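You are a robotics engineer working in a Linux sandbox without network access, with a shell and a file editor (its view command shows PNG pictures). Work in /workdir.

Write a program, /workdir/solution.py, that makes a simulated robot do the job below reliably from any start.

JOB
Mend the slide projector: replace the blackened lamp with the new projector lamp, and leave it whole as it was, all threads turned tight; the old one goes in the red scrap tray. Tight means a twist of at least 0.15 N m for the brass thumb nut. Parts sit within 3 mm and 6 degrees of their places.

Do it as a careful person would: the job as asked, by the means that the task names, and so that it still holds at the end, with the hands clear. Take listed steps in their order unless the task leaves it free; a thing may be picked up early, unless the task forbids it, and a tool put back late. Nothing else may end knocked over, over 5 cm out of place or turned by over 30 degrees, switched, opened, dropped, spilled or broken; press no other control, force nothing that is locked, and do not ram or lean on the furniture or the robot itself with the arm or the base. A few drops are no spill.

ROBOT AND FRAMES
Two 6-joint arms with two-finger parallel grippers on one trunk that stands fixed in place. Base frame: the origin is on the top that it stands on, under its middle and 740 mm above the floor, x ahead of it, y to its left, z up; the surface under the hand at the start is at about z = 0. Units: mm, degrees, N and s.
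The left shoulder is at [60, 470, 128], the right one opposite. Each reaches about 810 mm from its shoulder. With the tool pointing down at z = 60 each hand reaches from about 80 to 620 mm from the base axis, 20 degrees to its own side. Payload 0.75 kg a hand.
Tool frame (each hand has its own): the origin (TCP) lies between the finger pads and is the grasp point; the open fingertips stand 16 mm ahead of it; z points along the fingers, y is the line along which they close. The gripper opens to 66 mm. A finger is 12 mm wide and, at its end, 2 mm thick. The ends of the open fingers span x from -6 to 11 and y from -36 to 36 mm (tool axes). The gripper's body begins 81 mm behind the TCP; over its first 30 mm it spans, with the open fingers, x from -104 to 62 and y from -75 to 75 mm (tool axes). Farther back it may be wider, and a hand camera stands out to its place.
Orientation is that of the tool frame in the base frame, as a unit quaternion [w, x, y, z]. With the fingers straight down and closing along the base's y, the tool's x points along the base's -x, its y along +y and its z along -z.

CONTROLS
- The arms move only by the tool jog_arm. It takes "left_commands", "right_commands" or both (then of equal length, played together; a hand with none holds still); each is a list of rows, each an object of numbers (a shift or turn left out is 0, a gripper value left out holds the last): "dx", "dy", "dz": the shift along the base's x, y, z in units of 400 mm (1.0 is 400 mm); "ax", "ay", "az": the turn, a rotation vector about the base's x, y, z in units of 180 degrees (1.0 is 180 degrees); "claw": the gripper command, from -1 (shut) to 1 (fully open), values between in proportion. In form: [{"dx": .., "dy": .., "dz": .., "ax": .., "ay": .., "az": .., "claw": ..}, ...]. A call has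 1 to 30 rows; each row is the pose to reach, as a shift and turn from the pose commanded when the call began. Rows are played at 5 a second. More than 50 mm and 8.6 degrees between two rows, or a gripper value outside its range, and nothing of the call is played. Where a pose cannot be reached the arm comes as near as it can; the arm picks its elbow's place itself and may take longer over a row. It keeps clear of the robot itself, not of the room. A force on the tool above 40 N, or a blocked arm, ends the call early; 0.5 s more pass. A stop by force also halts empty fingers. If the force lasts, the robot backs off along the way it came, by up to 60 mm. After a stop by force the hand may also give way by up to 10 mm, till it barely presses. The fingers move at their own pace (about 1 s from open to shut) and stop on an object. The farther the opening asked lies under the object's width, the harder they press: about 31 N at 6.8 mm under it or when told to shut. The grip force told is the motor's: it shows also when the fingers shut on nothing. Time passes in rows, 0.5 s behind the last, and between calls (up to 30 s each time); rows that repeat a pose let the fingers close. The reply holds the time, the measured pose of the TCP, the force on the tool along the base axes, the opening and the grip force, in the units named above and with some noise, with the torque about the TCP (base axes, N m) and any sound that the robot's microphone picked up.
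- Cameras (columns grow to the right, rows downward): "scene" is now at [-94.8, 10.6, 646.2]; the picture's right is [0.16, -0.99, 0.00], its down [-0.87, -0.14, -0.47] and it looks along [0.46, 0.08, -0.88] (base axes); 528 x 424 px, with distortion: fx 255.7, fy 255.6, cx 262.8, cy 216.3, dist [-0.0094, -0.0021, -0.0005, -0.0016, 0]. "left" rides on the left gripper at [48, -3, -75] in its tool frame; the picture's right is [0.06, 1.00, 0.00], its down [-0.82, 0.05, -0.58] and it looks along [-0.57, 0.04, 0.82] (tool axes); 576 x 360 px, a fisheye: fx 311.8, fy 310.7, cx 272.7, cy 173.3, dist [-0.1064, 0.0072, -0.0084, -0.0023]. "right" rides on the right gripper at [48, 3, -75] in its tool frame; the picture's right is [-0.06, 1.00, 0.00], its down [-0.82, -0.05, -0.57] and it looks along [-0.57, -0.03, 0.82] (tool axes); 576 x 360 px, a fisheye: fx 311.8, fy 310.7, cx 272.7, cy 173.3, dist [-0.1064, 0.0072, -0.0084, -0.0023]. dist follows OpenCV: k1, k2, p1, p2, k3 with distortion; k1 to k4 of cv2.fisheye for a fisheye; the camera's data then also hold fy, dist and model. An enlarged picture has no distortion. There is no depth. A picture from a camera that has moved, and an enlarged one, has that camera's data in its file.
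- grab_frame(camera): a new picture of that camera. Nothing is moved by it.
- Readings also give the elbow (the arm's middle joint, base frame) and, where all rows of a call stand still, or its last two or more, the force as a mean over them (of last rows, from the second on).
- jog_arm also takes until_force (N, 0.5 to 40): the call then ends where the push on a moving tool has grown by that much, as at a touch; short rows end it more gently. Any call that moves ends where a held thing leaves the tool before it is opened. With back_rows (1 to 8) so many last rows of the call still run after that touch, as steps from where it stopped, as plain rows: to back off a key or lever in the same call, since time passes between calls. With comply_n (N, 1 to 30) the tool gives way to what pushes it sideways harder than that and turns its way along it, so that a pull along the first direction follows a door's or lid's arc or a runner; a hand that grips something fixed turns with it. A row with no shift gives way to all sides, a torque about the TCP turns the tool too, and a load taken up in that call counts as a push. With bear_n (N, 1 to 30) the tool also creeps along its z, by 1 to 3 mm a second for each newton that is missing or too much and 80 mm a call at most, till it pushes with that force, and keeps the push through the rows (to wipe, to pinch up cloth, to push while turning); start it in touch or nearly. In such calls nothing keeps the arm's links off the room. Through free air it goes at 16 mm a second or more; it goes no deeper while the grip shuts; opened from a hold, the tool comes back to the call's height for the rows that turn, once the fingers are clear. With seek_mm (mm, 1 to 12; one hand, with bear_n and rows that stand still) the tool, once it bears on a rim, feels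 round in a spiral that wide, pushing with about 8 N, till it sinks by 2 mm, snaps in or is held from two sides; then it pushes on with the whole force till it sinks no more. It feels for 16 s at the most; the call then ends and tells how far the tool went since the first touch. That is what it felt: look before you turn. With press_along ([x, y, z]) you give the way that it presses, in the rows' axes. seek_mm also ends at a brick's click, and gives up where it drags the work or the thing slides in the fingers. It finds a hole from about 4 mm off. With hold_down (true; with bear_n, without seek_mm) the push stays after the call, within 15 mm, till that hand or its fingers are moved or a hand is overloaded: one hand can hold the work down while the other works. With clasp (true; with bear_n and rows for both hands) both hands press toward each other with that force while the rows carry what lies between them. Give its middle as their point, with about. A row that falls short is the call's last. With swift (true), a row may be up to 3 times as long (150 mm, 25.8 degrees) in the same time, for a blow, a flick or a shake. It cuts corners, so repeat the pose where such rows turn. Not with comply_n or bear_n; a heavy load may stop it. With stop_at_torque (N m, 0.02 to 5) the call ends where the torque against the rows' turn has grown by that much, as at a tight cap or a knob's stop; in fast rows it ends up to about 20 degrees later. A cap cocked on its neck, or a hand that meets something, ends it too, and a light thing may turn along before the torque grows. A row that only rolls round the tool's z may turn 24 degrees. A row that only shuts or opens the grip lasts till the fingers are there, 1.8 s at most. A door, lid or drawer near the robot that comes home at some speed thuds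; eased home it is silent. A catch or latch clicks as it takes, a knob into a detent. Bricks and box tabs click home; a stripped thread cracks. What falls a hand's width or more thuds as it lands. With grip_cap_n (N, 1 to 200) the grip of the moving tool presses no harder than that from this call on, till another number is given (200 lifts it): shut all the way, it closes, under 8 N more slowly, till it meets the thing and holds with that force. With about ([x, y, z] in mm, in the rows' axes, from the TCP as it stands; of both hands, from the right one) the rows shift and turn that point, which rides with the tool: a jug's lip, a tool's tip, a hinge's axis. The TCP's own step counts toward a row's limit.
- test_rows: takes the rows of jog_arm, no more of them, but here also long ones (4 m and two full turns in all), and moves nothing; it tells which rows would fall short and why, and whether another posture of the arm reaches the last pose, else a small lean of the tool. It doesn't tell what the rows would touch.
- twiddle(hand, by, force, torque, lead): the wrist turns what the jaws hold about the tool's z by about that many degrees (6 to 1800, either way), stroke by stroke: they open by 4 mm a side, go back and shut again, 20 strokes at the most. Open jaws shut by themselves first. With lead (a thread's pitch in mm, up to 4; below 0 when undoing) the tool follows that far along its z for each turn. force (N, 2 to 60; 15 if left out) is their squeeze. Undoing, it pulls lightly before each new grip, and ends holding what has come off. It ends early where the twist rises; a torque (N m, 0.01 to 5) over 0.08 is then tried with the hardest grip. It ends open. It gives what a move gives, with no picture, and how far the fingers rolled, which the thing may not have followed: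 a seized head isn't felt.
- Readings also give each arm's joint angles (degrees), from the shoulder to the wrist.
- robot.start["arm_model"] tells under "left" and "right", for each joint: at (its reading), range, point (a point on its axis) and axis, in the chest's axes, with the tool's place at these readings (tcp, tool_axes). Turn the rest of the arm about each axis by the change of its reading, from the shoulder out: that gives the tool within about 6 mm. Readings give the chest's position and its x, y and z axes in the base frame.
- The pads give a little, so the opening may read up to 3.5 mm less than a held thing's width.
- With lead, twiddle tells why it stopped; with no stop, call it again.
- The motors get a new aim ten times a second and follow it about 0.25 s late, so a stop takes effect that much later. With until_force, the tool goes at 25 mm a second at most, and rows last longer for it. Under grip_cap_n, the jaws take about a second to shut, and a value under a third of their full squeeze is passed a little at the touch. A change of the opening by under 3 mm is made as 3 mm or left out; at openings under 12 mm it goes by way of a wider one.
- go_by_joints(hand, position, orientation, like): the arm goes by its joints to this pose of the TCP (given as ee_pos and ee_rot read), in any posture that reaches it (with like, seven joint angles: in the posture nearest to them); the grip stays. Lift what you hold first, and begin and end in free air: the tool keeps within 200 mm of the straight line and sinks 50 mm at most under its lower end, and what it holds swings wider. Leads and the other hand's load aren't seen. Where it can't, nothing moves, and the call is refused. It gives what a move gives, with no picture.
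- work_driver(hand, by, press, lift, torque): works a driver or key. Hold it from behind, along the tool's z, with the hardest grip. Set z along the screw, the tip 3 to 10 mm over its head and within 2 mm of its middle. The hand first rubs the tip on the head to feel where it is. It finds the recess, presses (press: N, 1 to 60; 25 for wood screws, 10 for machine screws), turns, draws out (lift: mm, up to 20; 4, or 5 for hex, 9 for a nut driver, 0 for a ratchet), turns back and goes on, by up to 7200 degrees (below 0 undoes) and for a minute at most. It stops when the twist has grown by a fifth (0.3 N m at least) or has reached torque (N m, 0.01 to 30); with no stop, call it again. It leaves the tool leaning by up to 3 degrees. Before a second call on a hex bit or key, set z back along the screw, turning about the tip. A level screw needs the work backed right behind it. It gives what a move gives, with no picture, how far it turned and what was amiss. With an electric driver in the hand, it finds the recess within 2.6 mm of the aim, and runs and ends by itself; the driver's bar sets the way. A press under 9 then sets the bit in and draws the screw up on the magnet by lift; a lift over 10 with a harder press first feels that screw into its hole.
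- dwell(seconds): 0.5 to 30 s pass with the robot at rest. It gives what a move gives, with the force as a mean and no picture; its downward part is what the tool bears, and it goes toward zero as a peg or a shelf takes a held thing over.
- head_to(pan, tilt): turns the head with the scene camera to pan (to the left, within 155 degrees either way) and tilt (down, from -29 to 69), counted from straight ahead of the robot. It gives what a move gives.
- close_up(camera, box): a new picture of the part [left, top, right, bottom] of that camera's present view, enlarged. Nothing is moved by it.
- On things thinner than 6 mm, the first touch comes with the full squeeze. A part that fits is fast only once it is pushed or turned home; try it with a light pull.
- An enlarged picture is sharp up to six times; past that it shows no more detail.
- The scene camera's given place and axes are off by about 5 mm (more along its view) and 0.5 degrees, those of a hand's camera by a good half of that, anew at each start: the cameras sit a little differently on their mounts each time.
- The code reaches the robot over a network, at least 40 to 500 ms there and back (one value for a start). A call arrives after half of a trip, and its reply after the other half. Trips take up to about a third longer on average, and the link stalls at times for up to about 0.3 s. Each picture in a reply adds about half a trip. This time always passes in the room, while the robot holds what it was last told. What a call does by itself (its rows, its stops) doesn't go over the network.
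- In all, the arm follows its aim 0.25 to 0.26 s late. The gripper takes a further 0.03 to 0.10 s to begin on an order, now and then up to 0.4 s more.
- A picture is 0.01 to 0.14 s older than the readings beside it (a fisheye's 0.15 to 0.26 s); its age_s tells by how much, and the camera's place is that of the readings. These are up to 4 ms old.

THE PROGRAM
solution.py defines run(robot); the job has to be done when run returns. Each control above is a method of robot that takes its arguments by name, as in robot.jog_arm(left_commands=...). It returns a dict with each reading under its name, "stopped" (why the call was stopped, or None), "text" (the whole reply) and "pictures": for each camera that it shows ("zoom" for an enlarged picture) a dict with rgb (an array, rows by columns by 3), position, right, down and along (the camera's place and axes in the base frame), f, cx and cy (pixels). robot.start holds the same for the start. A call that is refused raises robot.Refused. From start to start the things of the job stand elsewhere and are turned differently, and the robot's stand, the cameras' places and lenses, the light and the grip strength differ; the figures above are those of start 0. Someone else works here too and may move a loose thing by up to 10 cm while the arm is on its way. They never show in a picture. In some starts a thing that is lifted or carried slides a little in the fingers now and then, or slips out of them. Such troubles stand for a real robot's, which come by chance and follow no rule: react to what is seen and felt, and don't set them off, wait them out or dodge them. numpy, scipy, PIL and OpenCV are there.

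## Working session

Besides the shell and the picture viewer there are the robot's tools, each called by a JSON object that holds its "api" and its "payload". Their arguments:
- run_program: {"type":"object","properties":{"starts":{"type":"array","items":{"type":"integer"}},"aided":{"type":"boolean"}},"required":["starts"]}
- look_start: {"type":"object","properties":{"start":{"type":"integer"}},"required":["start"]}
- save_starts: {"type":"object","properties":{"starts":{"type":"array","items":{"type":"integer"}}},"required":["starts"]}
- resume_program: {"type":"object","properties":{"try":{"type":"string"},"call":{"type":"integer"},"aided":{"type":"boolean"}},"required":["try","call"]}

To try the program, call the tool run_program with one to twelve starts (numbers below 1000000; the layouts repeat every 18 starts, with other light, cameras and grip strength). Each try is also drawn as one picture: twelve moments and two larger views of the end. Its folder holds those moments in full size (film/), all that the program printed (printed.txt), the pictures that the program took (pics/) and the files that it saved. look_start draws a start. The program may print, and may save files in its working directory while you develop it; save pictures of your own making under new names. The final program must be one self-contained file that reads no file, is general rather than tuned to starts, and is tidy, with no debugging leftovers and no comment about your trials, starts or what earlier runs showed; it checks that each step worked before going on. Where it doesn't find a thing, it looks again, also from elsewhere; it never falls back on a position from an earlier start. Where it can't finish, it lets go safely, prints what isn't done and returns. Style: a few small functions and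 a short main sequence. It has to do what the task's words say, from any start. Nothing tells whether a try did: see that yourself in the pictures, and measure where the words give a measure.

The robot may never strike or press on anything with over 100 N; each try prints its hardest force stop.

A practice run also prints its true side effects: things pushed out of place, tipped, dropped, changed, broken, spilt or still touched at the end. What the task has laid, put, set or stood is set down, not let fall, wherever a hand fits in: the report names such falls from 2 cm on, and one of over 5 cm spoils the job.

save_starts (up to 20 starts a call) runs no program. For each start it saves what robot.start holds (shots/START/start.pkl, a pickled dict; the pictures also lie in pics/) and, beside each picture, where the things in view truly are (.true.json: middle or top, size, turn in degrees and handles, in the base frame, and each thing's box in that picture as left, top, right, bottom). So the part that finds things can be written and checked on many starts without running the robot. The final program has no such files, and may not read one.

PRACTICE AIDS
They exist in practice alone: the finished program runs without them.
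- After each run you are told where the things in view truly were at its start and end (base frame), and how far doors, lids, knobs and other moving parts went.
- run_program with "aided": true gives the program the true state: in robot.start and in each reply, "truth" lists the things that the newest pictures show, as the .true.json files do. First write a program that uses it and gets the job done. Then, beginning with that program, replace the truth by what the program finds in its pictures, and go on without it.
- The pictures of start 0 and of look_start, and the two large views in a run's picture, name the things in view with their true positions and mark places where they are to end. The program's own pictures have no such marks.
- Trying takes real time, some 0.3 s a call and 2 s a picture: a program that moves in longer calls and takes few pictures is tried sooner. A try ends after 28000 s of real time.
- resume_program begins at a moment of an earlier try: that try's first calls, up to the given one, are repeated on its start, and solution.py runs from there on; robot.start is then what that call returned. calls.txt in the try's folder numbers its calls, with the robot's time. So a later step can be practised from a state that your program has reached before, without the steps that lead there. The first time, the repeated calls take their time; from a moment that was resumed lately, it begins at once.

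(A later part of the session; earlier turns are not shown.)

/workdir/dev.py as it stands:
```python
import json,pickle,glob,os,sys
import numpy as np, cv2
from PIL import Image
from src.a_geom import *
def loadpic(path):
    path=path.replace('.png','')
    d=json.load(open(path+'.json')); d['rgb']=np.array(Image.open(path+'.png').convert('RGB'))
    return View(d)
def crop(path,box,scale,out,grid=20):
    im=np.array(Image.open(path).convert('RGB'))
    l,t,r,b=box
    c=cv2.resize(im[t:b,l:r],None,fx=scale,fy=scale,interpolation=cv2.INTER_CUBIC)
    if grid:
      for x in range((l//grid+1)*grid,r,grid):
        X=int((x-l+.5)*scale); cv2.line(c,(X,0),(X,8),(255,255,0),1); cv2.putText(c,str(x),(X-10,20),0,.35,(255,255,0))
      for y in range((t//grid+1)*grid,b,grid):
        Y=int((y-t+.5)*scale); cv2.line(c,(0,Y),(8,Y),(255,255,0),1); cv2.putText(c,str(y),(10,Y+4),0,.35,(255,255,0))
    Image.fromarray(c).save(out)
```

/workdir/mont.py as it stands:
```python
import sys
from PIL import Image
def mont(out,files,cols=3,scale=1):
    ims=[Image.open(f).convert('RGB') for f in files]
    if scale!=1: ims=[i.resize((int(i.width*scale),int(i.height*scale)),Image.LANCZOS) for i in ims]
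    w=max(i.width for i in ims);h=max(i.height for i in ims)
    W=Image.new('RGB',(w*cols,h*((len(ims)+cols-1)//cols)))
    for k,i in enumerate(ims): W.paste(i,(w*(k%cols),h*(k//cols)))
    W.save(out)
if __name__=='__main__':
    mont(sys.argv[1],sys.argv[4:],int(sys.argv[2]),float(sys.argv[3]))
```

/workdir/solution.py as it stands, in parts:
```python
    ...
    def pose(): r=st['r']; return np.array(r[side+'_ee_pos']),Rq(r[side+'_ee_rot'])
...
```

```bash
cd /workdir; python3 -c "
from dev import *
np.set_printoptions(precision=3,suppress=True,linewidth=200)
for s in range(18):
  d=pickle.load(open(f'shots/{s}/start.pkl','rb'))
  for side in ('left','right','scene'):
    v=View(d['pictures'][side])
    if side=='scene': print('    scene',v.f,v.c,v.dist); continue
    q=d[side+'_ee_rot']; T=pose(d[side+'_ee_pos'],Rotation.from_quat(q[1:]+q[:1]).as_matrix())
    M=inv(T)@v.T
    if s<6 : print(s,side,M[:3,3].round(1),M[:3,2],M[:3,0],v.f,v.c,v.dist)
" | head -24
python3 mont.py pics/a.png 3 1 shots/{1,2,3,4,8,12}/pics/000_left.png shots/{1,2,3,4,8,12}/pics/000_right.png
```

```text
0 left [ 48.1  -3.2 -77.2] [-0.574  0.036  0.818] [ 0.062  0.998 -0.001] [311.8 310.7] [272.7 173.3] [-0.106  0.007 -0.008 -0.002]
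0 right [ 46.7   3.3 -75. ] [-0.573 -0.033  0.819] [-0.057  0.998  0.   ] [311.8 310.7] [272.7 173.3] [-0.106  0.007 -0.008 -0.002]
    scene [255.7 255.6] [262.8 216.3] [-0.009 -0.002 -0.001 -0.002  0.   ]
1 left [ 47.8  -2.9 -76.7] [-0.573  0.035  0.819] [ 0.061  0.998 -0.   ] [311.8 310.7] [272.7 173.3] [-0.106  0.007 -0.008 -0.002]
1 right [ 47.    2.8 -75.3] [-0.573 -0.033  0.819] [-0.059  0.998 -0.001] [311.8 310.7] [272.7 173.3] [-0.106  0.007 -0.008 -0.002]
    scene [262.  261.9] [262.8 216.3] [-0.009 -0.002 -0.001 -0.002  0.   ]
2 left [ 47.8  -2.6 -77.7] [-0.574  0.035  0.818] [0.061 0.998 0.   ] [311.8 310.7] [272.7 173.3] [-0.106  0.007 -0.008 -0.002]
2 right [ 47.1   1.8 -75.2] [-0.573 -0.034  0.819] [-0.06   0.998 -0.   ] [311.8 310.7] [272.7 173.3] [-0.106  0.007 -0.008 -0.002]
    scene [229.5 229.4] [262.8 216.3] [-0.009 -0.002 -0.001 -0.002  0.   ]
3 left [ 47.4  -2.6 -77.2] [-0.573  0.034  0.819] [0.061 0.998 0.002] [311.8 310.7] [272.7 173.3] [-0.106  0.007 -0.008 -0.002]
3 right [ 46.6   2.  -75.1] [-0.573 -0.035  0.819] [-0.06   0.998  0.001] [311.8 310.7] [272.7 173.3] [-0.106  0.007 -0.008 -0.002]
    scene [241.6 241.6] [262.8 216.3] [-0.009 -0.002 -0.001 -0.002  0.   ]
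4 left [ 47.6  -3.1 -77.6] [-0.573  0.034  0.819] [0.059 0.998 0.   ] [311.8 310.7] [272.7 173.3] [-0.106  0.007 -0.008 -0.002]
4 right [ 48.2   3.9 -75.2] [-0.574 -0.036  0.818] [-0.062  0.998  0.   ] [311.8 310.7] [272.7 173.3] [-0.106  0.007 -0.008 -0.002]
    scene [268.6 268.5] [262.8 216.3] [-0.009 -0.002 -0.001 -0.002  0.   ]
5 left [ 47.4  -2.7 -77.3] [-0.575  0.035  0.817] [ 0.06   0.998 -0.001] [311.8 310.7] [272.7 173.3] [-0.106  0.007 -0.008 -0.002]
5 right [ 48.7   2.6 -75. ] [-0.574 -0.034  0.818] [-0.06   0.998 -0.001] [311.8 310.7] [272.7 173.3] [-0.106  0.007 -0.008 -0.002]
    scene [211.5 211.4] [262.8 216.3] [-0.009 -0.002 -0.001 -0.002  0.   ]
    scene [235.5 235.5] [262.8 216.3] [-0.009 -0.002 -0.001 -0.002  0.   ]
    scene [214.6 214.5] [262.8 216.3] [-0.009 -0.002 -0.001 -0.002  0.   ]
    scene [213.6 213.5] [262.8 216.3] [-0.009 -0.002 -0.001 -0.002  0.   ]
    scene [214.9 214.8] [262.8 216.3] [-0.009 -0.002 -0.001 -0.002  0.   ]
    scene [221.5 221.4] [262.8 216.3] [-0.009 -0.002 -0.001 -0.002  0.   ]
    scene [236.4 236.3] [262.8 216.3] [-0.009 -0.002 -0.001 -0.002  0.   ]
```

View /workdir/pics/a.png

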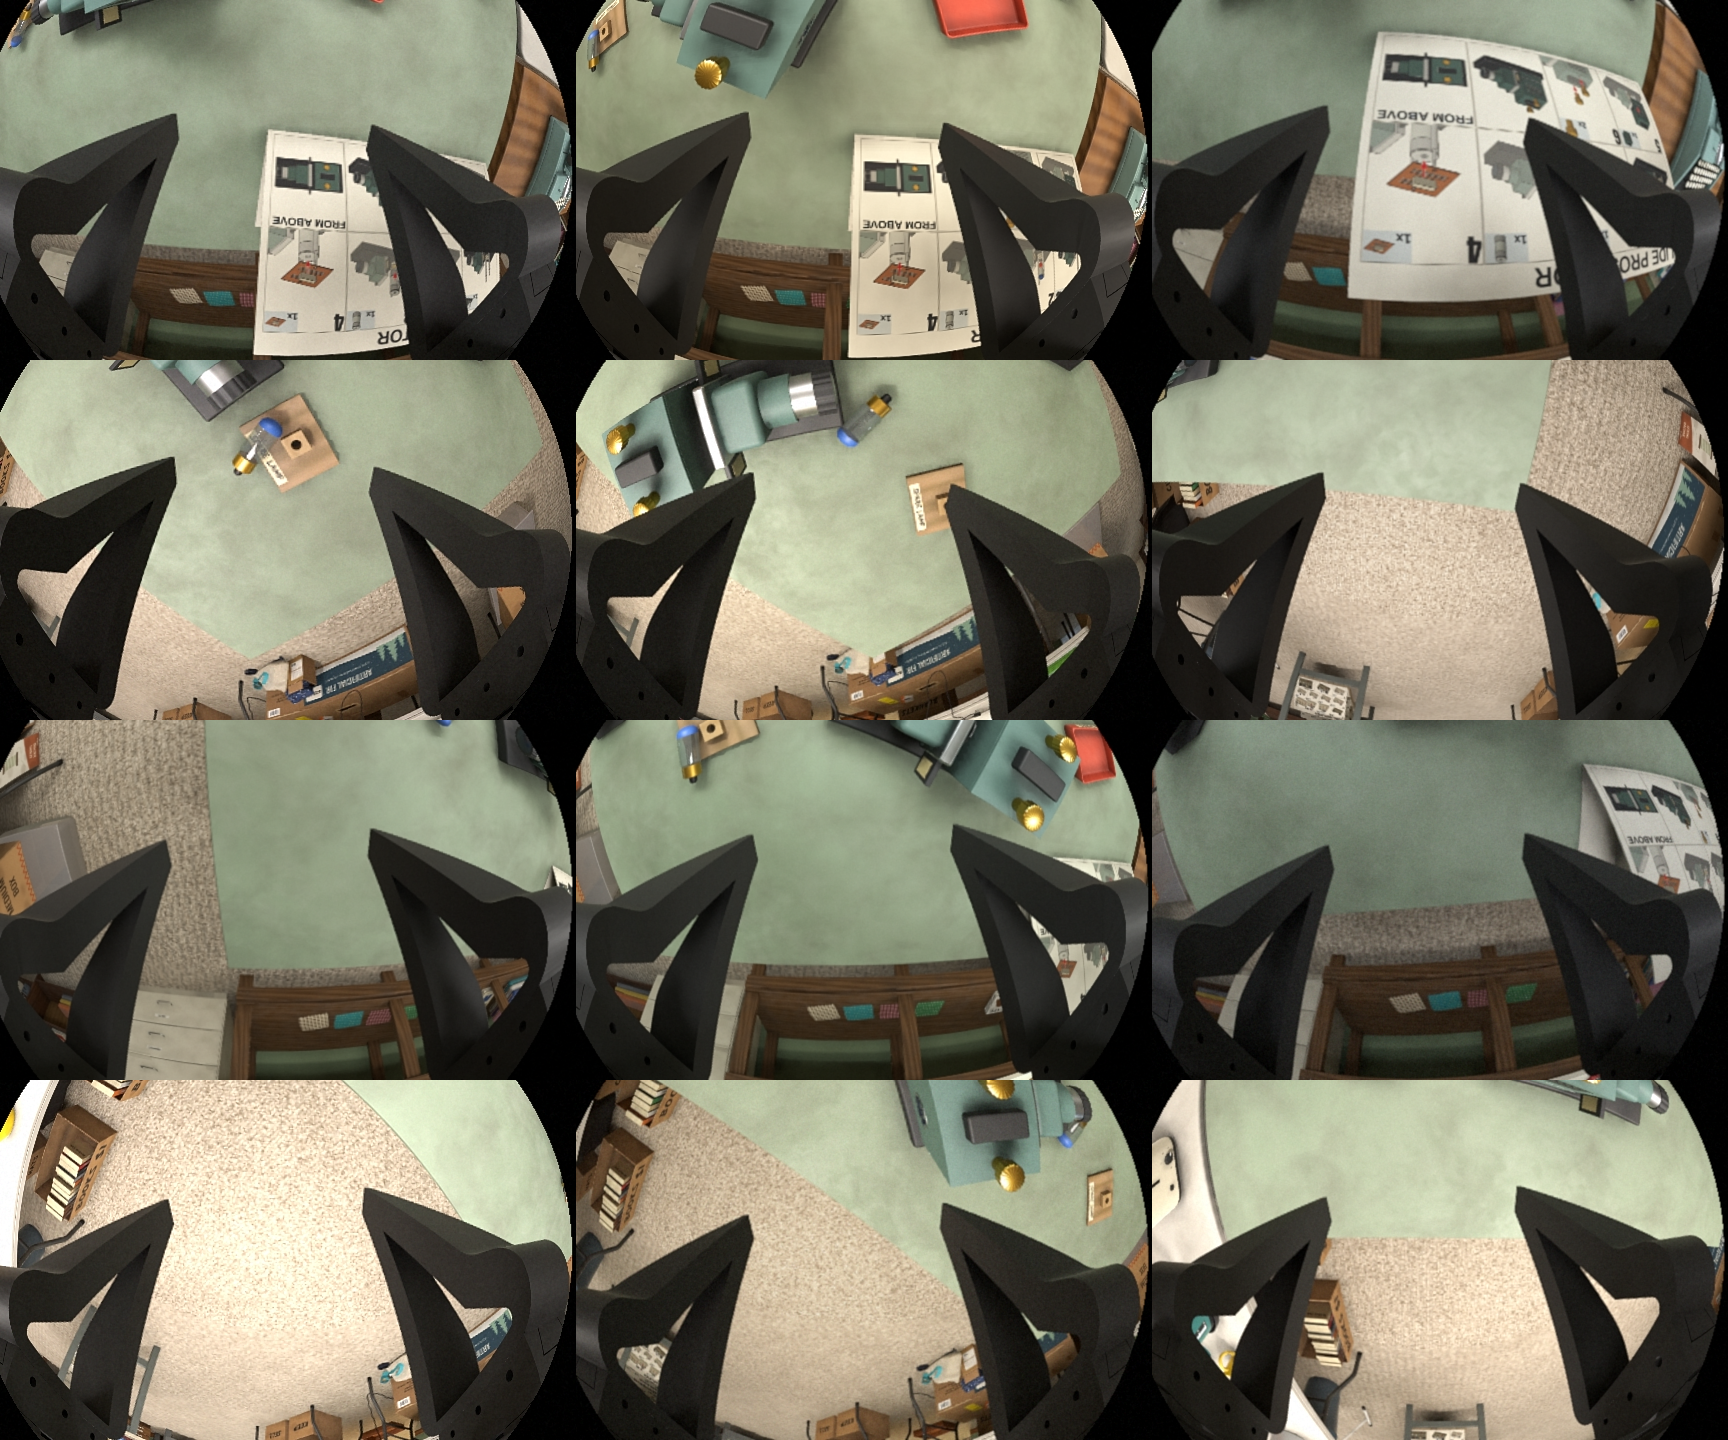

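```bash
cd /workdir; cat > src/b_fit.py <<'E'


# ---------------------------------------------------------------- shapes, and fitting them to pictures

class Solid:
    """A convex piece. Its sharp edges always show, its blunt ones only as an outline."""

    def __init__(self, pts, colour=None, sharp=40., hides=True, shows=True):
        self.pts = np.asarray(pts, float)
        self.colour, self.hides, self.shows = colour, hides, shows
        hull = ConvexHull(self.pts)
        self.planes = np.unique(hull.equations.round(5) + 0., axis=0)
        face, corner = np.nonzero(hull.neighbors > np.arange(len(hull.neighbors))[:, None])
        sides = np.stack([hull.equations[face, :3], hull.equations[hull.neighbors[face, corner], :3]], 1)
        ends = np.stack([hull.simplices[face, (corner + 1) % 3], hull.simplices[face, (corner + 2) % 3]], 1)
        bend = (sides[:, 0] * sides[:, 1]).sum(1)
        real = bend < 0.99999
        self.ends, self.sides = ends[real], sides[real]
        self.sharp = bend[real] < np.cos(np.radians(sharp))
        self.centre = (self.pts.max(0) + self.pts.min(0)) / 2
        self.radius = np.linalg.norm(self.pts - self.centre, axis=1).max()

    def edges(self, eye):
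        facing = np.einsum('nsk,nk->ns', self.sides, eye - self.pts[self.ends[:, 0]]) > 0
        return self.ends[(facing[:, 0] != facing[:, 1]) | (self.sharp & facing[:, 0])]

    def span(self, eye, rays):
        """Where the rays enter and leave the piece, in units of their length."""
        slope = rays @ self.planes[:, :3].T
        with np.errstate(divide='ignore', invalid='ignore'):
            t = -(self.planes[:, :3] @ eye + self.planes[:, 3]) / np.where(slope == 0, 1e-12, slope)
        return np.where(slope < 0, t, -1e9).max(1), np.where(slope >= 0, t, 1e9).min(1)


class Mark:
    """A line on a surface that faces along `normal`: a hole's rim, a slot, a seam."""
    hides, shows, colour = False, True, None

    def __init__(self, pts, normal, closed=True):
        self.pts, self.normal = np.asarray(pts, float), np.asarray(normal, float)
        i = np.arange(len(self.pts) - (not closed))
        self.ends = np.stack([i, (i + 1) % len(self.pts)], 1)

    def edges(self, eye):
        return self.ends[unit(eye - self.pts[self.ends[:, 0]]) @ self.normal > 0.08]


def box(x, y, z, round_=0., **kw):
    corners = np.array([(a, b, c) for a in x for b in y for c in z], float)
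    if not round_:
        return Solid(corners, **kw)
    out = np.sign(corners - corners.mean(0))
    ball = unit([(i, j, 3 - i - j) for i in range(4) for j in range(4 - i)])
    return Solid(((corners - round_ * out)[:, None] + round_ * out[:, None] * ball).reshape(-1, 3), **kw)


def ring(r, h, at=(0, 0), axis='z', n=32):
    a = np.arange(n) * 2 * np.pi / n
    u, v, w = at[0] + r * np.cos(a), at[1] + r * np.sin(a), np.full(n, float(h))
    return np.column_stack({'z': (u, v, w), 'x': (w, u, v), 'y': (u, w, v)}[axis])


def lathe(profile, at=(0, 0), axis='z', n=32, **kw):
    return Solid(np.vstack([ring(r, h, at, axis, n) for r, h in profile]), **kw)


def hidden(things, q, slack=0.8):
    """Which of the points q lie behind a piece of things = [(pieces, pose)], all in the camera's frame."""
    out = np.zeros(len(q), bool)
    far = np.linalg.norm(q, axis=1)
    for pieces, T in things:
        eye, rays = inv(T)[:3, 3], (q / far[:, None]) @ T[:3, :3]
        for s in pieces:
            if s.hides:
                to = s.centre - eye
                near = np.nonzero(~out & (to @ to - (rays @ to) ** 2 < s.radius ** 2))[0]
                if len(near):
                    enter, leave = s.span(eye, rays[near])
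                    out[near[(np.minimum(leave, far[near]) - np.maximum(enter, 0) > slack)]] = True
    return out


def outline(view, things, used, step):
    """Points about `step` pixels apart on the visible edges of the used things.

    Rows: thing, piece, first corner, second corner, way between them, point (3), way ahead (3)."""
    rows = []
    for k in used:
        pieces, T = things[k]
        eye = inv(T)[:3, 3]
        for j, s in enumerate(pieces):
            ends = s.edges(eye) if s.shows else ()
            if not len(ends):
                continue
            a, b = s.pts[ends[:, 0]], s.pts[ends[:, 1]]
            qa, qb = apply(T, a), apply(T, b)
            size = np.linalg.norm(view.pixels(qa) - view.pixels(qb), axis=1)
            size = np.where((qa[:, 2] > 8) & (qb[:, 2] > 8), np.minimum(size, 2000), 0)
            total = np.cumsum(size)
            at = np.arange(step / 2, total[-1], step)
            e = np.searchsorted(total, at)
            t = (1 - (total[e] - at) / size[e])[:, None]
            rows.append(np.column_stack([np.full(len(e), k), np.full(len(e), j), ends[e], t,
                                         a[e] + t * (b[e] - a[e]), unit(b[e] - a[e])]))
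    rows = np.vstack(rows) if rows else np.zeros((0, 11))
    q = placed(rows, [T for _, T in things])
    keep = view.inside(view.pixels(q), 3) & (q[:, 2] > 0.42 * np.linalg.norm(q, axis=1))
    rows, q = rows[keep], q[keep]
    return rows[~hidden(things, q)]


def placed(rows, poses, ahead=0.):
    T = np.asarray(poses)[rows[:, 0].astype(int)]
    return np.einsum('nij,nj->ni', T[:, :3, :3], rows[:, 5:8] + ahead * rows[:, 8:11]) + T[:, :3, 3]


def tones(view):
    """The picture in tones that make edges in shade and in light about equally strong."""
    if not hasattr(view, 'tones'):
        rgb = cv2.GaussianBlur(view.rgb.astype(np.float32), (0, 0), 0.8)
        t = np.log(rgb + 0.25 * np.median(rgb) + 4)
        grey = t.mean(2, keepdims=True)
        view.tones = np.ascontiguousarray(grey + 1.6 * (t - grey))
    return view.tones


def across(view, rows, poses, reach):
    """Pixels and normals of outline points, and the strength of edges up to `reach` pixels to both sides."""
    uv = view.pixels(placed(rows, poses))
    along = unit(view.pixels(placed(rows, poses, 0.2)) - uv)
    normal = along[:, ::-1] * (1, -1)
    s = np.arange(-reach - 2, reach + 3)
    total = 0
    for side in (-2, -1, 0, 1, 2):
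        at = (uv + side * along)[:, None] + s[None, :, None] * normal[:, None]
        total = total + cv2.remap(tones(view), at.astype(np.float32), None, cv2.INTER_LINEAR,
                                  borderMode=cv2.BORDER_REPLICATE) / 5
    return uv, normal, np.linalg.norm(total[:, 2:] - total[:, :-2], axis=2) / 2


EDGE = 0.022        # strength from which a change of tone counts as an edge


def match(view, rows, poses, spread):
    """For each outline point the likeliest edge: its pixel, the normal and a weight."""
    reach = int(2.5 * spread + 2)
    uv, normal, g = across(view, rows, poses, reach)
    mid = g[:, 1:-1]
    s = np.arange(-reach, reach + 1)
    clear = mid ** 2 / (mid ** 2 + (2 * EDGE) ** 2)
    score = np.where((mid >= g[:, :-2]) & (mid > g[:, 2:]) & (mid > EDGE / 2), clear, 0) * np.exp(-0.5 * (s / spread) ** 2)
    best, i = score.argmax(1), np.arange(len(uv))
    lo, top, hi = g[i, best], g[i, best + 1], g[i, best + 2]
    off = s[best] + np.clip(0.5 * (hi - lo) / np.maximum(2 * top - lo - hi, 1e-9), -0.5, 0.5)
    return uv + off[:, None] * normal, normal, np.where(score[i, best] > 0, clear[i, best], 0)


class Fit:
    """Moves the things in one or more views till their edges lie on the pictures' edges.

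    scenes(x) gives for each view its things as [(pieces, pose in the camera's frame)]; x is drawn
    toward 0 with the given spread; `used` tells which things count, the others only hide."""

    def __init__(self, views, scenes, spread, used, x=None, steps=(8, 5, 3, 2, 1.5, 1.5), gap_px=5):
        spread = np.asarray(spread, float)
        prior = np.diag(spread ** -2.) if spread.ndim == 1 else np.linalg.inv(spread)
        self.views, self.scenes = views, scenes
        self.x = np.zeros(len(prior)) if x is None else np.array(x, float)
        self.info = np.zeros_like(prior)
        for px in steps:
            self.rows = [outline(v, s, used, gap_px * (2 if px > 3 else 1)) for v, s in zip(views, scenes(self.x))]
            if sum(map(len, self.rows)) < 6:
                self.off = self.weight = self.thing = np.zeros(0)
                break
            self.found = [match(v, r, [T for _, T in s], px) if len(r) else (np.zeros((0, 2)),) * 2 + (np.zeros(0),)
                          for v, r, s in zip(views, self.rows, scenes(self.x))]
            self.weight = np.concatenate([f[2] for f in self.found])
            self.thing = np.concatenate([r[:, 0] for r in self.rows])
            start, off = self.x, self.misses(self.x)
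            J = np.column_stack([(self.misses(start + d) - off) / 0.01 for d in 0.01 * np.eye(len(start))])
            for _ in range(4):
                self.off = off + J @ (self.x - start)
                w = self.weight / (1 + (self.off / (0.5 * px)) ** 2) / (4 * max(px / 1.5, 1))
                self.info = J.T @ (J * w[:, None])
                self.x = self.x - np.linalg.solve(self.info + prior, J.T @ (w * self.off) + prior @ self.x)
        self.cov = np.linalg.inv(self.info + prior)

    def misses(self, x):
        return np.concatenate([((v.pixels(placed(r, [T for _, T in s])) - f[0]) * f[1]).sum(1)
                               for v, r, s, f in zip(self.views, self.rows, self.scenes(x), self.found)])

    def share(self, thing=None, px=1.2):
        """The part of the outline (of that thing) that lies on an edge."""
        of = self.thing == thing if thing is not None else self.thing >= 0
        return float(np.mean((np.abs(self.off[of]) < px) & (self.weight[of] > 0.15))) if of.sum() >= 6 else 0.
E
cat > dev.py <<'E'
import json,pickle,glob,os,sys,time
from PIL import Image
for _f in sorted(glob.glob('/workdir/src/[a-y]_*.py')): exec(compile(open(_f).read(),_f,'exec'))
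np.set_printoptions(precision=2,suppress=True,linewidth=200)
def loadpic(path):
    path=path.replace('.png','')
    d=json.load(open(path+'.json')); d['rgb']=np.array(Image.open(path+'.png').convert('RGB'))
    return View(d)
def crop(im,box,scale,grid=20):
    if isinstance(im,str): im=np.array(Image.open(im).convert('RGB'))
    l,t,r,b=box
    c=cv2.resize(im[t:b,l:r],None,fx=scale,fy=scale,interpolation=cv2.INTER_CUBIC)
    if grid:
      for x in range((l//grid+1)*grid,r,grid):
        X=int((x-l+.5)*scale); cv2.line(c,(X,0),(X,8),(255,255,0),1); cv2.putText(c,str(x),(X-10,20),0,.35,(255,255,0))
      for y in range((t//grid+1)*grid,b,grid):
        Y=int((y-t+.5)*scale); cv2.line(c,(0,Y),(8,Y),(255,255,0),1); cv2.putText(c,str(y),(10,Y+4),0,.35,(255,255,0))
    return c
def overlay(view,things,scale=1.5,step=4,gain=1.0,used=None):
    im=cv2.resize(np.clip(view.rgb*gain,0,255).astype(np.uint8),None,fx=scale,fy=scale,interpolation=cv2.INTER_CUBIC)
    rows=outline(view,things,used if used is not None else range(len(things)),step)
    if len(rows):
      uv=view.pixels(placed(rows,[T for _,T in things]))
      cols=[(255,0,255),(255,255,0),(0,255,255),(255,60,60),(80,255,80),(255,255,255)]
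      for r,p in zip(rows,uv):
        p=(p+.5)*scale-.5
        cv2.circle(im,(int(p[0]*16),int(p[1]*16)),10,cols[int(r[0])%6],-1,cv2.LINE_AA,4)
    return im
def sheet(ims,out='pics/a.png',cols=3):
    w=max(i.shape[1] for i in ims);h=max(i.shape[0] for i in ims)
    cols=min(cols,len(ims))
    W=np.zeros((h*((len(ims)+cols-1)//cols),w*cols,3),np.uint8)
    for k,i in enumerate(ims): W[h*(k//cols):h*(k//cols)+i.shape[0],w*(k%cols):w*(k%cols)+i.shape[1]]=i
    Image.fromarray(W).save(out)
def hit(view,Tc,uv,axis,val):
    """point where pixel's ray meets plane; Tc = camera pose in object frame"""
    r=view.rays(np.array(uv,float))@Tc[:3,:3].T
    t=(val-Tc[axis,3])/r[...,axis]
    return Tc[:3,3]+r*t[...,None]
E
python3 -c "
from dev import *
from scipy.optimize import least_squares
v=loadpic('runs/002_start0/pics/005_zoom')
P=flat(146,164.5,0,-87.3)
Tc=inv(P)@v.T
k=1/1.5
def h(n,uv,a,val): print(n,hit(v,Tc,np.array(uv)*k,a,val))
h('hood',[(102,95),(363,118),(308,402),(24,372)],2,162)
h('handle',[(117,181),(280,196),(269,252),(103,235)],2,179)
h('nut',[(208,94),(155,302)],2,194)
h('base',[(742,308),(722,570),(92,490),(556,292)],2,34)
h('gate',[(408,198),(433,200),(400,419),(370,417)],2,135)
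h('body',[(445,236),(552,245),(535,410),(420,400)],2,120)
"

```

```text
hood [[-52.99  45.05 162.  ]
 [ 40.63  46.05 162.  ]
 [ 41.21 -61.84 162.  ]
 [-52.1  -61.98 162.  ]]
handle [[-32.89   2.13 179.  ]
 [ 22.05   2.64 179.  ]
 [ 22.52 -18.29 179.  ]
 [-32.56 -18.28 179.  ]]
nut [[ -5.27  30.06 194.  ]
 [ -5.25 -46.78 194.  ]]
base [[186.86  49.39  34.  ]
 [185.84 -63.09  34.  ]
 [-63.38 -59.07  34.  ]
 [108.8   47.97  34.  ]]
gate [[ 56.88  30.65 135.  ]
 [ 65.98  30.85 135.  ]
 [ 67.5  -54.02 135.  ]
 [ 57.33 -54.45 135.  ]]
body [[ 70.38  24.53 120.  ]
 [109.89  25.28 120.  ]
 [111.42 -39.71 120.  ]
 [ 71.11 -40.55 120.  ]]
```

```bash
cd /workdir; cat > src/c_kin.py <<'E'


# ---------------------------------------------------------------- the arms' geometry

class Chain:
    """An arm's six joints, from the model that the robot gives."""

    def __init__(self, start, side):
        m = start['arm_model'][side]
        self.real = [0, 1, 3, 4, 5, 6]
        chest = np.array([0., 0., round(start['chest position'][2])])
        self.at, self.range = np.array(m['at'])[self.real], np.array(m['range'])[self.real]
        self.point, self.axis = np.array(m['point'])[self.real] + chest, unit(np.array(m['axis'])[self.real])
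        self.tool = pose(m['tcp'] + chest, Rotation.from_matrix(np.array(m['tool_axes']).T).as_matrix())
        self.shoulder = self.point[1]

    def walk(self, q):
        """The tool's pose, and each joint's point and axis, at joint angles q."""
        T, points, axes = np.eye(4), [], []
        for p, a, R in zip(self.point, self.axis, rot(self.axis * (q - self.at)[:, None])):
            points.append(T[:3, :3] @ p + T[:3, 3])
            axes.append(T[:3, :3] @ a)
            T = T @ pose(p - R @ p, R)
        return T @ self.tool, np.array(points), np.array(axes)

    def jacobian(self, q):
        T, points, axes = self.walk(q)
        return T, np.vstack([np.radians(np.cross(axes, T[:3, 3] - points)).T, axes.T])

    def solve(self, goal, q):
        """Joint angles for this pose, from q on; None where the joints don't get there."""
        scale = np.array([1, 1, 1, 4, 4, 4.])
        for _ in range(60):
            T, J = self.jacobian(q)
            miss, J = gap(T, goal) * scale, J * scale[:, None]
            if norm(miss) < 0.02:
                return q
            step = np.linalg.solve(J.T @ J + 0.01 * np.eye(6), J.T @ miss)
            q = np.clip(q + step * min(1, 20 / np.abs(step).max()), self.range[:, 0], self.range[:, 1])
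        return None
E
cat > exp_common.py <<'E'

import pickle
np.set_printoptions(precision=2,suppress=True,linewidth=200)
def down(x,y,z,yaw): return flat(x,y,z,yaw)@np.diag([-1.,1,-1,1])
class XA:
    def __init__(s,robot,side):
        s.robot,s.side,s.r=robot,side,robot.start
        s.ch=Chain(robot.start,side) if 'arm_model' in robot.start else Chain(pickle.loads(START),side)
        s.data=[]
    def T(s):
        q=s.r[s.side+'_ee_rot']; return pose(s.r[s.side+'_ee_pos'],Rotation.from_quat(list(q[1:])+list(q[:1])).as_matrix())
    def qr(s): return np.array(s.r[s.side+'_joint angles'])[s.ch.real]
    def q(s):
        q=s.qr(); T,J=s.ch.jacobian(q); W=np.array([1/.07]*3+[1/.08]*3)
        A=np.vstack([J*W[:,None],np.eye(6)/.05]); b=np.r_[gap(T,s.T())*W,np.zeros(6)]
        return q+np.linalg.lstsq(A,b,rcond=None)[0]
    def rows(s,vs,claw=None,**k):
        rows=[dict(zip(('dx','dy','dz','ax','ay','az'),map(float,np.r_[v[:3]/400,v[3:]/180]))) for v in map(np.array,vs)]
        if claw is not None:
            for r in rows: r['claw']=float(claw)
        s.r=s.robot.jog_arm(**{s.side+'_commands':rows},**k)
        if s.r['stopped']: print('STOP',s.r['stopped'])
        return s.r
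    def jog(s,v,mm=35,extra=(),**k):
        v=np.array(v,float)
        n=int(max(1,np.ceil(norm(v[:3])/mm),np.ceil(norm(v[3:])/7.5)))
        if n+len(extra)>30:
            s.jog(v/2,mm,**k); return s.jog(v/2,mm,extra,**k)
        return s.rows([v*(i+1)/n for i in range(n)]+[gap(np.eye(4),moved(nudge(v),e)) for e in extra],**k)
    def go(s,T,**k): return s.jog(gap(s.T(),T),**k)
    def claw(s,mm,**k): return s.rows([np.zeros(6)],claw=mm/33-1,**k)
    def zoom(s,box,tag='',cam=None):
        cam=cam or s.side
        r=s.robot.close_up(camera=cam,box=[float(b) for b in box]) if box is not None else s.robot.grab_frame(camera=cam)
        p=r['pictures']['zoom' if box is not None else cam]
        s.data.append(dict(tag=tag,cam=cam,side=s.side,pic=p,r={k:v for k,v in s.r.items() if k not in('pictures',)},truth=r.get('truth')))
        return View(p)
    def save(s,name='data'): pickle.dump(s.data,open(name+'.pkl','wb'))
    def show(s,tag=''):
        r=s.r;h=s.side
        print(tag,'t',r['time_s'],'p',r[h+'_ee_pos'],'F',r[h+'_force'],'M',r[h+'_ft_torque'],'w',r[h+'_gripper_width'],r[h+'_finger_force'],[l for l in r['text'].split('\n') if not l.startswith(('left_','right_','chest','head','time_s','left joints','right joints'))])
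E
cat > mkexp.sh <<'E'
#!/bin/bash
cd /workdir; cat src/[a-y]_*.py exp_common.py "$1" > solution.py
E
chmod +x mkexp.sh
cat > e1.py <<'E'
def run(robot):
    tr={t['name']:t for t in robot.start['truth']}
    h=tr['lamp hood']; P=flat(h['centre'][0],h['centre'][1],0,h['yaw'])
    a=XA(robot,'left' if h['centre'][1]>0 else 'right')
    base=np.degrees(np.arctan2(*(P[:2,3]-a.ch.shoulder[:2])[::-1]))
    a.zoom([0,0,576,360],'full')
    rng=np.random.default_rng(1)
    for i,(dyaw,tilt,side,z) in enumerate([(0,0,0,290),(0,0,0,240),(45,0,0,240),(90,0,0,240),(135,0,0,240),(90,0,0,290),(0,0,0,240),(-45,0,0,240),(-90,0,0,240),(-135,0,0,240),(-90,0,0,290),(0,0,0,240),(0,20,0,250),(0,40,0,250),(40,25,0,250),(-40,25,0,250),(0,0,20,250),(0,0,-20,250),(0,-12,0,250),(0,0,0,240)]):
        T=down(*P[:2,3],190,base+dyaw)@nudge([0,0,0,side,0,0])@nudge([0,0,0,0,-tilt,0])@pose((25,0,190-z))
        if a.ch.solve(T,a.q()) is None: print('no',i); continue
        if norm(gap(a.T(),T)[3:])>170: continue
        a.go(T); robot.dwell(seconds=.5)
        print(i,gap(T,a.T()),a.q(),gap(a.ch.walk(a.qr())[0],a.T()))
        a.zoom([130,10,440,200],f'v{i}')
    a.save()
    # dead band per joint
    for j in range(6):
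        q0=a.q(); T0=a.ch.walk(q0)[0]; c=0; out=[]
        for st in [1.5]+[-.25]*10:
            e=np.eye(6)[j]
            a.rows([gap(a.ch.walk(q0+c*e)[0],a.ch.walk(q0+(c+st)*e)[0])]); c+=st
            out.append(c-(a.q()-q0)[j])
        print('joint',j,np.array(out))
        a.rows([gap(a.ch.walk(q0+c*e)[0],T0)])
E
./mkexp.sh e1.py
```

```text
(no output)
```

{"api": "run_program", "payload": {"starts": [0,10,14], "aided": true}}

```text
start 0: the program ran to its end; ended at 155 s after 133 calls; force stops 0; side effects: none; picture: runs/004_start0/film.png
truly, at the start (base frame, mm): slide projector middle [149.0, 99.0, 87.0], turned -87.0 degrees; lamp hood middle [146.0, 164.0, 107.0], turned -87.0 degrees; new projector lamp middle [234.0, -230.0, 24.0], turned -48.0 degrees; brass thumb nut middle [108.0, 163.0, 178.0], turned -87.0 degrees; brass thumb nut middle [184.0, 166.0, 178.0], turned -87.0 degrees; scrap top [260.0, 330.0, 4.0], turned -104.0 degrees; projector leaflet middle [563.0, 394.0, 133.0], turned -96.0 degrees; red scrap tray middle [260.0, 330.0, 15.0], turned -104.0 degrees; spare lamp parts board middle [268.0, -240.0, 11.0], turned -69.0 degrees
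truly, at the end (base frame, mm): slide projector middle [149.0, 99.0, 87.0], turned -87.0 degrees; lamp hood middle [146.0, 164.0, 107.0], turned -87.0 degrees; new projector lamp middle [234.0, -230.0, 24.0], turned -48.0 degrees; brass thumb nut middle [108.0, 163.0, 178.0], turned -87.0 degrees; brass thumb nut middle [184.0, 166.0, 178.0], turned -87.0 degrees; scrap top [260.0, 330.0, 4.0], turned -104.0 degrees; red scrap tray middle [260.0, 330.0, 15.0], turned -104.0 degrees; spare lamp parts board middle [268.0, -240.0, 11.0], turned -69.0 degrees
[79.38 -7.49 96.28 -0.7  91.82 95.01] [ 0.05  0.37 -0.49  0.03  0.03  0.07]
4 [-3.16 -0.7   0.4   0.58 -0.99 -0.7 ] [ 78.5   -4.21  92.59  -1.09  91.99 138.4 ] [-0.03 -0.07  0.07 -0.07  0.03  0.01]
5 [ 0.67 -3.24 -5.7   1.03  0.95  0.74] [ 78.37  -5.43  85.52   0.7  101.12  94.97] [ 0.17  0.28  0.05 -0.03  0.09 -0.09]
6 [-0.04 -1.57  8.2   0.91  2.33  0.4 ] [ 73.07 -11.22  98.58   1.98  94.21  -0.79] [ 0.25  0.08  0.19 -0.   -0.03  0.06]
7 [ 0.66  1.7   0.6  -0.36  0.85 -0.44] [ 70.15 -11.3  100.08   0.84  91.31 -49.61] [-0.51  0.18 -0.44 -0.04  0.07 -0.08]
8 [-1.97  2.64 -3.3   0.49  0.65  0.29] [ 69.72  -7.86  97.29   0.4   91.27 -94.31] [-0.01 -0.27 -0.15 -0.01 -0.02 -0.06]
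9 [ 2.7   1.14 -0.1   0.12  0.92  0.81] [  70.3    -4.24   92.72    0.8    91.93 -138.21] [-0.09  0.24  0.11 -0.01 -0.01 -0.02]
10 [ 0.73 -3.26 -5.    1.42 -0.27 -1.33] [ 70.38  -5.44  85.41  -0.82 101.24 -95.42] [ 0.07  0.35  0.23  0.04  0.01 -0.04]
11 [ 1.26 -1.77  6.6   1.96 -1.78  0.08] [ 75.67 -11.2   98.88  -2.22  93.8    1.29] [ 0.24 -0.03  0.14  0.02 -0.01  0.01]
12 [-3.39  0.43  1.37  0.17  0.09  0.14] [ 75.13 -29.28 117.69  -0.22  71.87   0.98] [-0.02 -0.21 -0.02 -0.02 -0.13 -0.07]
13 [-0.18  1.23  1.51 -0.3  -0.06 -0.3 ] [ 73.83 -44.99 136.63   0.79  48.12  -1.12] [-0.13  0.09 -0.31  0.08 -0.08 -0.03]
14 [ 3.46  3.94 -4.11  0.6  -0.93  0.3 ] [ 95.72 -24.22 117.29 -23.38  76.23  64.9 ] [-0.13  0.11  0.1   0.06  0.03  0.02]
15 [-4.66 -1.26 -1.11  1.08  1.71  0.13] [ 53.42 -23.09 115.63  22.9   77.59 -63.4 ] [-0.12  0.02 -0.23 -0.03 -0.04  0.01]
16 [ 2.51  0.38  0.22  0.35 -0.73 -0.23] [ 57.52  -9.88  99.61  18.39  95.98 -16.01] [-0.01 -0.08 -0.21 -0.   -0.03 -0.05]
17 [-0.18 -0.52  3.02 -0.21  0.41 -0.78] [ 91.   -10.26  99.55 -18.89  95.9   14.8 ] [-0.07  0.1  -0.47  0.09  0.01 -0.01]
18 [ 0.14  0.17 -2.59  0.58 -0.82  0.56] [ 74.78  -2.02  88.88  -0.79 105.51   0.91] [ 0.09  0.04  0.17 -0.02  0.05  0.07]
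19 [-0.24 -3.57  2.    0.16  0.02 -0.49] [ 74.54 -11.79 100.3    0.01  91.69  -0.3 ] [-0.2  -0.11 -0.05  0.02 -0.02 -0.05]
joint 0 [ 0.57  0.32  0.07 -0.07 -0.14 -0.21 -0.19 -0.34 -0.14 -0.22 -0.16]
joint 1 [ 0.64  0.21 -0.06 -0.3  -0.51 -0.42 -0.41 -0.51 -0.5  -0.23 -0.47]
joint 2 [ 0.43  0.14 -0.05 -0.31 -0.53 -0.47 -0.38 -0.25 -0.48 -0.6  -0.37]
joint 3 [ 0.53 -0.03  0.11 -0.12  0.01  0.17 -0.08  0.06  0.1  -0.14 -0.01]
joint 4 [ 0.39 -0.03  0.33  0.08  0.24 -0.03  0.08 -0.13  0.02 -0.18 -0.12]
joint 5 [ 0.29  0.04 -0.21 -0.36 -0.54 -0.79 -0.52 -0.69 -0.1  -0.35 -0.29]

start 10: the program ran to its end; ended at 172 s after 133 calls; force stops 0; side effects: none; picture: runs/004_start10/film.png
truly, at the start (base frame, mm): slide projector middle [189.0, -67.0, 87.0], turned 69.0 degrees; lamp hood middle [166.0, -128.0, 107.0], turned 69.0 degrees; new projector lamp middle [203.0, 292.0, 24.0], turned 88.0 degrees; brass thumb nut middle [202.0, -142.0, 178.0], turned 69.0 degrees; brass thumb nut middle [131.0, -115.0, 178.0], turned 69.0 degrees; scrap top [224.0, -307.0, 4.0], turned 59.0 degrees; red scrap tray middle [224.0, -307.0, 15.0], turned 59.0 degrees; spare lamp parts board middle [202.0, 247.0, 11.0], turned 107.0 degrees
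truly, at the end (base frame, mm): slide projector middle [189.0, -67.0, 87.0], turned 69.0 degrees; lamp hood middle [166.0, -128.0, 107.0], turned 69.0 degrees; new projector lamp middle [203.0, 292.0, 24.0], turned 88.0 degrees; brass thumb nut middle [202.0, -142.0, 178.0], turned 69.0 degrees; brass thumb nut middle [131.0, -115.0, 178.0], turned 69.0 degrees; scrap top [224.0, -307.0, 4.0], turned 59.0 degrees; red scrap tray middle [224.0, -307.0, 15.0], turned 59.0 degrees; spare lamp parts board middle [202.0, 247.0, 11.0], turned 107.0 degrees
0.3   0.3  -0.22  0.84 -0.03] [ 68.55   0.29  87.36   0.64  92.87 -94.2 ] [-0.36  0.36  0.28  0.11  0.02  0.06]
4 [ 3.98  0.75 -0.5  -0.28  1.11 -0.24] [  69.09    4.09   82.81    0.9    93.71 -138.48] [ 0.03 -0.1  -0.01 -0.01  0.01 -0.07]
5 [ 0.22  2.4  -6.7  -1.58 -0.46  0.78] [ 69.49   2.28  76.66  -1.1  102.38 -94.31] [0.11 0.08 0.32 0.11 0.   0.03]
6 [ 1.    0.78  6.4  -2.05 -1.66 -0.28] [73.97 -3.72 90.92 -2.2  94.41  1.3 ] [ 0.16 -0.2   0.03  0.05  0.02 -0.02]
7 [ 1.02 -2.55  2.7  -0.5  -1.3  -0.12] [76.26 -3.82 91.7  -1.32 92.31 48.43] [ 0.28 -0.18  0.09 -0.01 -0.06 -0.15]
8 [-2.12 -4.9  -1.8  -0.77 -0.46  0.31] [77.3  -0.68 88.92 -0.66 92.4  94.11] [-0.18  0.01 -0.23 -0.01  0.12 -0.04]
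9 [-2.15  3.58 -1.2  -0.38 -0.84  0.37] [ 76.41   3.89  83.2   -0.9   93.01 138.26] [-0.06 -0.03  0.07 -0.02  0.02  0.14]
10 [-0.12  2.8  -5.7  -0.88  1.06 -1.08] [ 76.41   2.26  76.49   0.91 102.4   94.82] [-0.11 -0.06  0.32  0.11 -0.03 -0.05]
11 [ 0.4  -0.02  5.1  -1.19  2.39  0.13] [71.58 -3.73 91.18  1.89 94.42 -1.29] [ 0.12 -0.13  0.3  -0.03  0.   -0.06]
12 [ 2.53 -1.26  3.37  0.1  -0.    0.29] [ 72.02 -21.57 111.58   0.42  69.93  -1.19] [-0.2  -0.13  0.44  0.05  0.   -0.02]
13 [-0.61 -0.87  1.01  0.01 -0.28  0.16] [ 72.93 -35.89 132.08  -0.21  43.7   -0.02] [-0.13  0.13  0.13 -0.07 -0.09  0.04]
14 [-3.79 -1.13 -3.51 -0.05  1.06 -0.39] [ 54.42 -16.96 111.09  22.79  73.79 -61.9 ] [-0.01  0.14 -0.21 -0.12 -0.01  0.01]
15 [ 2.57 -1.5   0.99 -1.39 -1.1   0.54] [ 91.21 -16.26 109.53 -22.79  75.34  61.1 ] [-0.11 -0.39  0.06 -0.    0.02  0.02]
16 [-2.2   2.5  -0.48  0.32  0.58 -0.5 ] [ 87.77  -2.41  91.64 -18.8   95.75  14.4 ] [ 0.18  0.34  0.34  0.15  0.05 -0.02]
17 [ 2.3   0.95  2.82 -0.01 -0.05 -0.62] [ 57.64  -2.53  91.25  19.32  96.17 -13.37] [ 0.35  0.07  0.41  0.12  0.02 -0.17]
18 [ 0.35 -1.26 -1.59 -0.3   0.64  0.3 ] [ 72.4    5.77  79.11   0.47 107.63  -0.69] [ 0.03 -0.21  0.17 -0.05 -0.1  -0.01]
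19 [ 1.4   3.18 -0.1  -0.53 -0.25  0.23] [72.93 -4.07 92.51 -0.38 92.   -0.18] [-0.25  0.12 -0.25 -0.06  0.02 -0.04]
joint 0 [ 0.22 -0.03 -0.28 -0.37 -0.38 -0.24 -0.48 -0.64 -0.58 -0.39 -0.45]
joint 1 [ 0.8   0.32  0.05 -0.15 -0.43 -0.57 -0.63 -0.48 -0.45 -0.66 -0.58]
joint 2 [ 0.41  0.08 -0.19 -0.38 -0.57 -0.34 -0.43 -0.53 -0.54 -0.7  -0.7 ]
joint 3 [ 0.31 -0.03  0.09 -0.15 -0.2  -0.23 -0.29 -0.33 -0.39 -0.27 -0.23]
joint 4 [ 0.15 -0.26 -0.01 -0.25 -0.04  0.32  0.07 -0.1  -0.02  0.05 -0.2 ]
joint 5 [ 0.07 -0.19 -0.22 -0.47 -0.75 -0.29 -0.51 -0.33 -0.32 -0.57 -0.02]

start 14: the program ran to its end; ended at 160 s after 133 calls; force stops 0; side effects: none; picture: runs/004_start14/film.png
truly, at the start (base frame, mm): slide projector middle [216.0, 128.0, 87.0], turned 2.0 degrees; lamp hood middle [150.0, 125.0, 107.0], turned 2.0 degrees; new projector lamp middle [428.0, 285.0, 24.0], turned -30.0 degrees; brass thumb nut middle [151.0, 87.0, 178.0], turned 2.0 degrees; brass thumb nut middle [148.0, 163.0, 178.0], turned 2.0 degrees; scrap top [31.0, -219.0, 4.0], turned 9.0 degrees; spare lamp parts board middle [459.0, 251.0, 11.0], turned 24.0 degrees
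truly, at the end (base frame, mm): slide projector middle [216.0, 128.0, 87.0], turned 2.0 degrees; lamp hood middle [150.0, 125.0, 107.0], turned 2.0 degrees; new projector lamp middle [428.0, 285.0, 24.0], turned -30.0 degrees; brass thumb nut middle [151.0, 87.0, 178.0], turned 2.0 degrees; brass thumb nut middle [148.0, 163.0, 178.0], turned 2.0 degrees; scrap top [31.0, -219.0, 4.0], turned 9.0 degrees; spare lamp parts board middle [459.0, 251.0, 11.0], turned 24.0 degrees; projector leaflet middle [-237.0, 29.0, 133.0], turned 38.0 degrees
0.44 -0.75 -0.14] [79.78 -0.08 87.89 -0.8  92.41 94.2 ] [ 0.13 -0.02 -0.09  0.09  0.04  0.  ]
4 [-4.06 -1.93 -0.4   0.56 -0.74 -0.64] [ 79.21   3.43  83.64  -0.87  93.31 138.1 ] [-0.16  0.05 -0.41  0.05  0.1  -0.01]
5 [ 2.19 -3.79 -6.4   1.28  0.86  1.36] [ 78.79   2.38  76.49   0.69 102.51  94.89] [ 0.09  0.06  0.2   0.01 -0.03 -0.01]
6 [-0.89  0.71  5.5   1.46  2.64 -0.24] [74.18 -4.13 91.58  2.18 94.59 -1.38] [ 0.23 -0.24 -0.27  0.19 -0.02  0.07]
7 [-0.34  2.23  4.   -0.58  1.25  0.12] [ 71.55  -4.3   92.02   1.3   92.2  -48.77] [ 0.23  0.14 -0.06 -0.03  0.02  0.16]
8 [-1.69  1.29 -2.8   0.45  0.98 -0.14] [ 71.14  -0.21  88.56   0.72  92.44 -94.4 ] [-0.43  0.26 -0.28  0.03  0.04 -0.04]
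9 [ 4.53  2.24 -0.2  -0.15  0.75  0.72] [  71.51    2.89   84.28    0.72   92.94 -138.19] [-0.26  0.39 -0.34  0.05  0.04  0.04]
10 [ 0.01 -4.71 -5.7   1.31 -0.29 -1.07] [ 72.01   2.31  76.43  -0.78 102.41 -94.68] [-0.16  0.07 -0.24  0.03  0.04  0.05]
11 [ 1.31 -0.59  4.5   2.23 -1.43 -0.15] [76.38 -3.89 91.49 -2.   94.28  0.77] [ 0.12 -0.11  0.01 -0.04  0.07 -0.09]
12 [-2.99  1.01  2.57 -0.03 -0.16  0.43] [ 76.22 -22.1  112.19  -0.59  69.89   1.3 ] [-0.12 -0.12  0.09 -0.01 -0.01 -0.01]
13 [ 0.47  1.25  0.21  0.06  0.15 -0.23] [ 74.9  -36.07 132.24   0.7   44.01  -1.  ] [-0.05  0.09 -0.49  0.04  0.05 -0.05]
14 [ 1.25  3.5  -2.21  0.28 -1.06 -0.15] [ 94.28 -17.42 111.35 -23.1   74.05  62.59] [ 0.2   0.46 -0.25  0.1  -0.01  0.03]
15 [-3.78 -1.58  0.49  0.86  1.63  0.62] [ 57.23 -16.25 109.58  22.6   75.39 -60.79] [-0.17 -0.06  0.35 -0.06 -0.14  0.05]
16 [ 3.35  0.43  0.02 -0.12 -0.74 -0.4 ] [ 60.24  -3.03  92.24  18.68  95.63 -14.6 ] [ 0.23  0.43 -0.03 -0.    0.04  0.07]
17 [-1.43 -2.51  3.52 -0.02  0.31 -0.68] [ 90.5   -2.85  91.47 -19.19  96.1   13.1 ] [-0.05 -0.25 -0.11  0.13  0.05  0.06]
18 [ 0.62  0.91 -2.99  0.53 -0.69  0.33] [ 75.6    5.41  79.83  -0.64 107.13   0.57] [ 0.1   0.24 -0.17  0.11 -0.05 -0.12]
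19 [-0.59 -3.69 -0.6   0.51  0.47 -0.08] [75.47 -4.22 92.8   0.29 92.1  -0.01] [ 0.23  0.11  0.15 -0.04  0.01  0.01]
joint 0 [ 0.32  0.08  0.08  0.02  0.06 -0.09 -0.13 -0.14 -0.09 -0.05 -0.23]
joint 1 [ 0.97  0.7   0.46  0.2  -0.06 -0.3  -0.22 -0.25 -0.41 -0.44 -0.43]
joint 2 [ 0.49  0.12 -0.11 -0.3  -0.54 -0.54 -0.45 -0.47 -0.45 -0.45 -0.44]
joint 3 [ 0.22 -0.03 -0.28 -0.33 -0.5  -0.13 -0.27 -0.34 -0.57 -0.43 -0.65]
joint 4 [ 0.06 -0.24  0.11 -0.14 -0.4  -0.24 -0.3  -0.1  -0.34 -0.23 -0.47]
joint 5 [ 0.31  0.08 -0.18 -0.32 -0.59 -0.84 -0.28 -0.53 -0.7  -0.23 -0.39]
```

```bash
cd /workdir; ls runs; cat runs/004_start0/printed.txt | head -14
```

```text
002_start0
003_start0
004_start0
004_start10
004_start14
0 [-1.14  0.73 -1.4   0.16  0.02  0.56] [ 74.46 -11.67  91.22   0.03 100.69   0.62] [-0.42 -0.18 -0.26  0.02 -0.02  0.01]
1 [-0.14 -3.17  0.9  -0.09  0.07 -0.49] [ 74.42 -12.04 100.76   0.12  91.21  -0.48] [-0.18 -0.08  0.43 -0.01 -0.02  0.05]
2 [ 2.8   4.66 -1.5   0.55 -0.62 -0.24] [ 77.42 -11.58 100.77  -0.7   91.19  47.88] [-0.09 -0.21  0.09  0.04  0.02 -0.11]
3 [-1.03  0.96 -0.1   0.66 -0.6   0.04] [79.38 -7.49 96.28 -0.7  91.82 95.01] [ 0.05  0.37 -0.49  0.03  0.03  0.07]
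4 [-3.16 -0.7   0.4   0.58 -0.99 -0.7 ] [ 78.5   -4.21  92.59  -1.09  91.99 138.4 ] [-0.03 -0.07  0.07 -0.07  0.03  0.01]
5 [ 0.67 -3.24 -5.7   1.03  0.95  0.74] [ 78.37  -5.43  85.52   0.7  101.12  94.97] [ 0.17  0.28  0.05 -0.03  0.09 -0.09]
6 [-0.04 -1.57  8.2   0.91  2.33  0.4 ] [ 73.07 -11.22  98.58   1.98  94.21  -0.79] [ 0.25  0.08  0.19 -0.   -0.03  0.06]
7 [ 0.66  1.7   0.6  -0.36  0.85 -0.44] [ 70.15 -11.3  100.08   0.84  91.31 -49.61] [-0.51  0.18 -0.44 -0.04  0.07 -0.08]
8 [-1.97  2.64 -3.3   0.49  0.65  0.29] [ 69.72  -7.86  97.29   0.4   91.27 -94.31] [-0.01 -0.27 -0.15 -0.01 -0.02 -0.06]
9 [ 2.7   1.14 -0.1   0.12  0.92  0.81] [  70.3    -4.24   92.72    0.8    91.93 -138.21] [-0.09  0.24  0.11 -0.01 -0.01 -0.02]
10 [ 0.73 -3.26 -5.    1.42 -0.27 -1.33] [ 70.38  -5.44  85.41  -0.82 101.24 -95.42] [ 0.07  0.35  0.23  0.04  0.01 -0.04]
11 [ 1.26 -1.77  6.6   1.96 -1.78  0.08] [ 75.67 -11.2   98.88  -2.22  93.8    1.29] [ 0.24 -0.03  0.14  0.02 -0.01  0.01]
12 [-3.39  0.43  1.37  0.17  0.09  0.14] [ 75.13 -29.28 117.69  -0.22  71.87   0.98] [-0.02 -0.21 -0.02 -0.02 -0.13 -0.07]
13 [-0.18  1.23  1.51 -0.3  -0.06 -0.3 ] [ 73.83 -44.99 136.63   0.79  48.12  -1.12] [-0.13  0.09 -0.31  0.08 -0.08 -0.03]
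```

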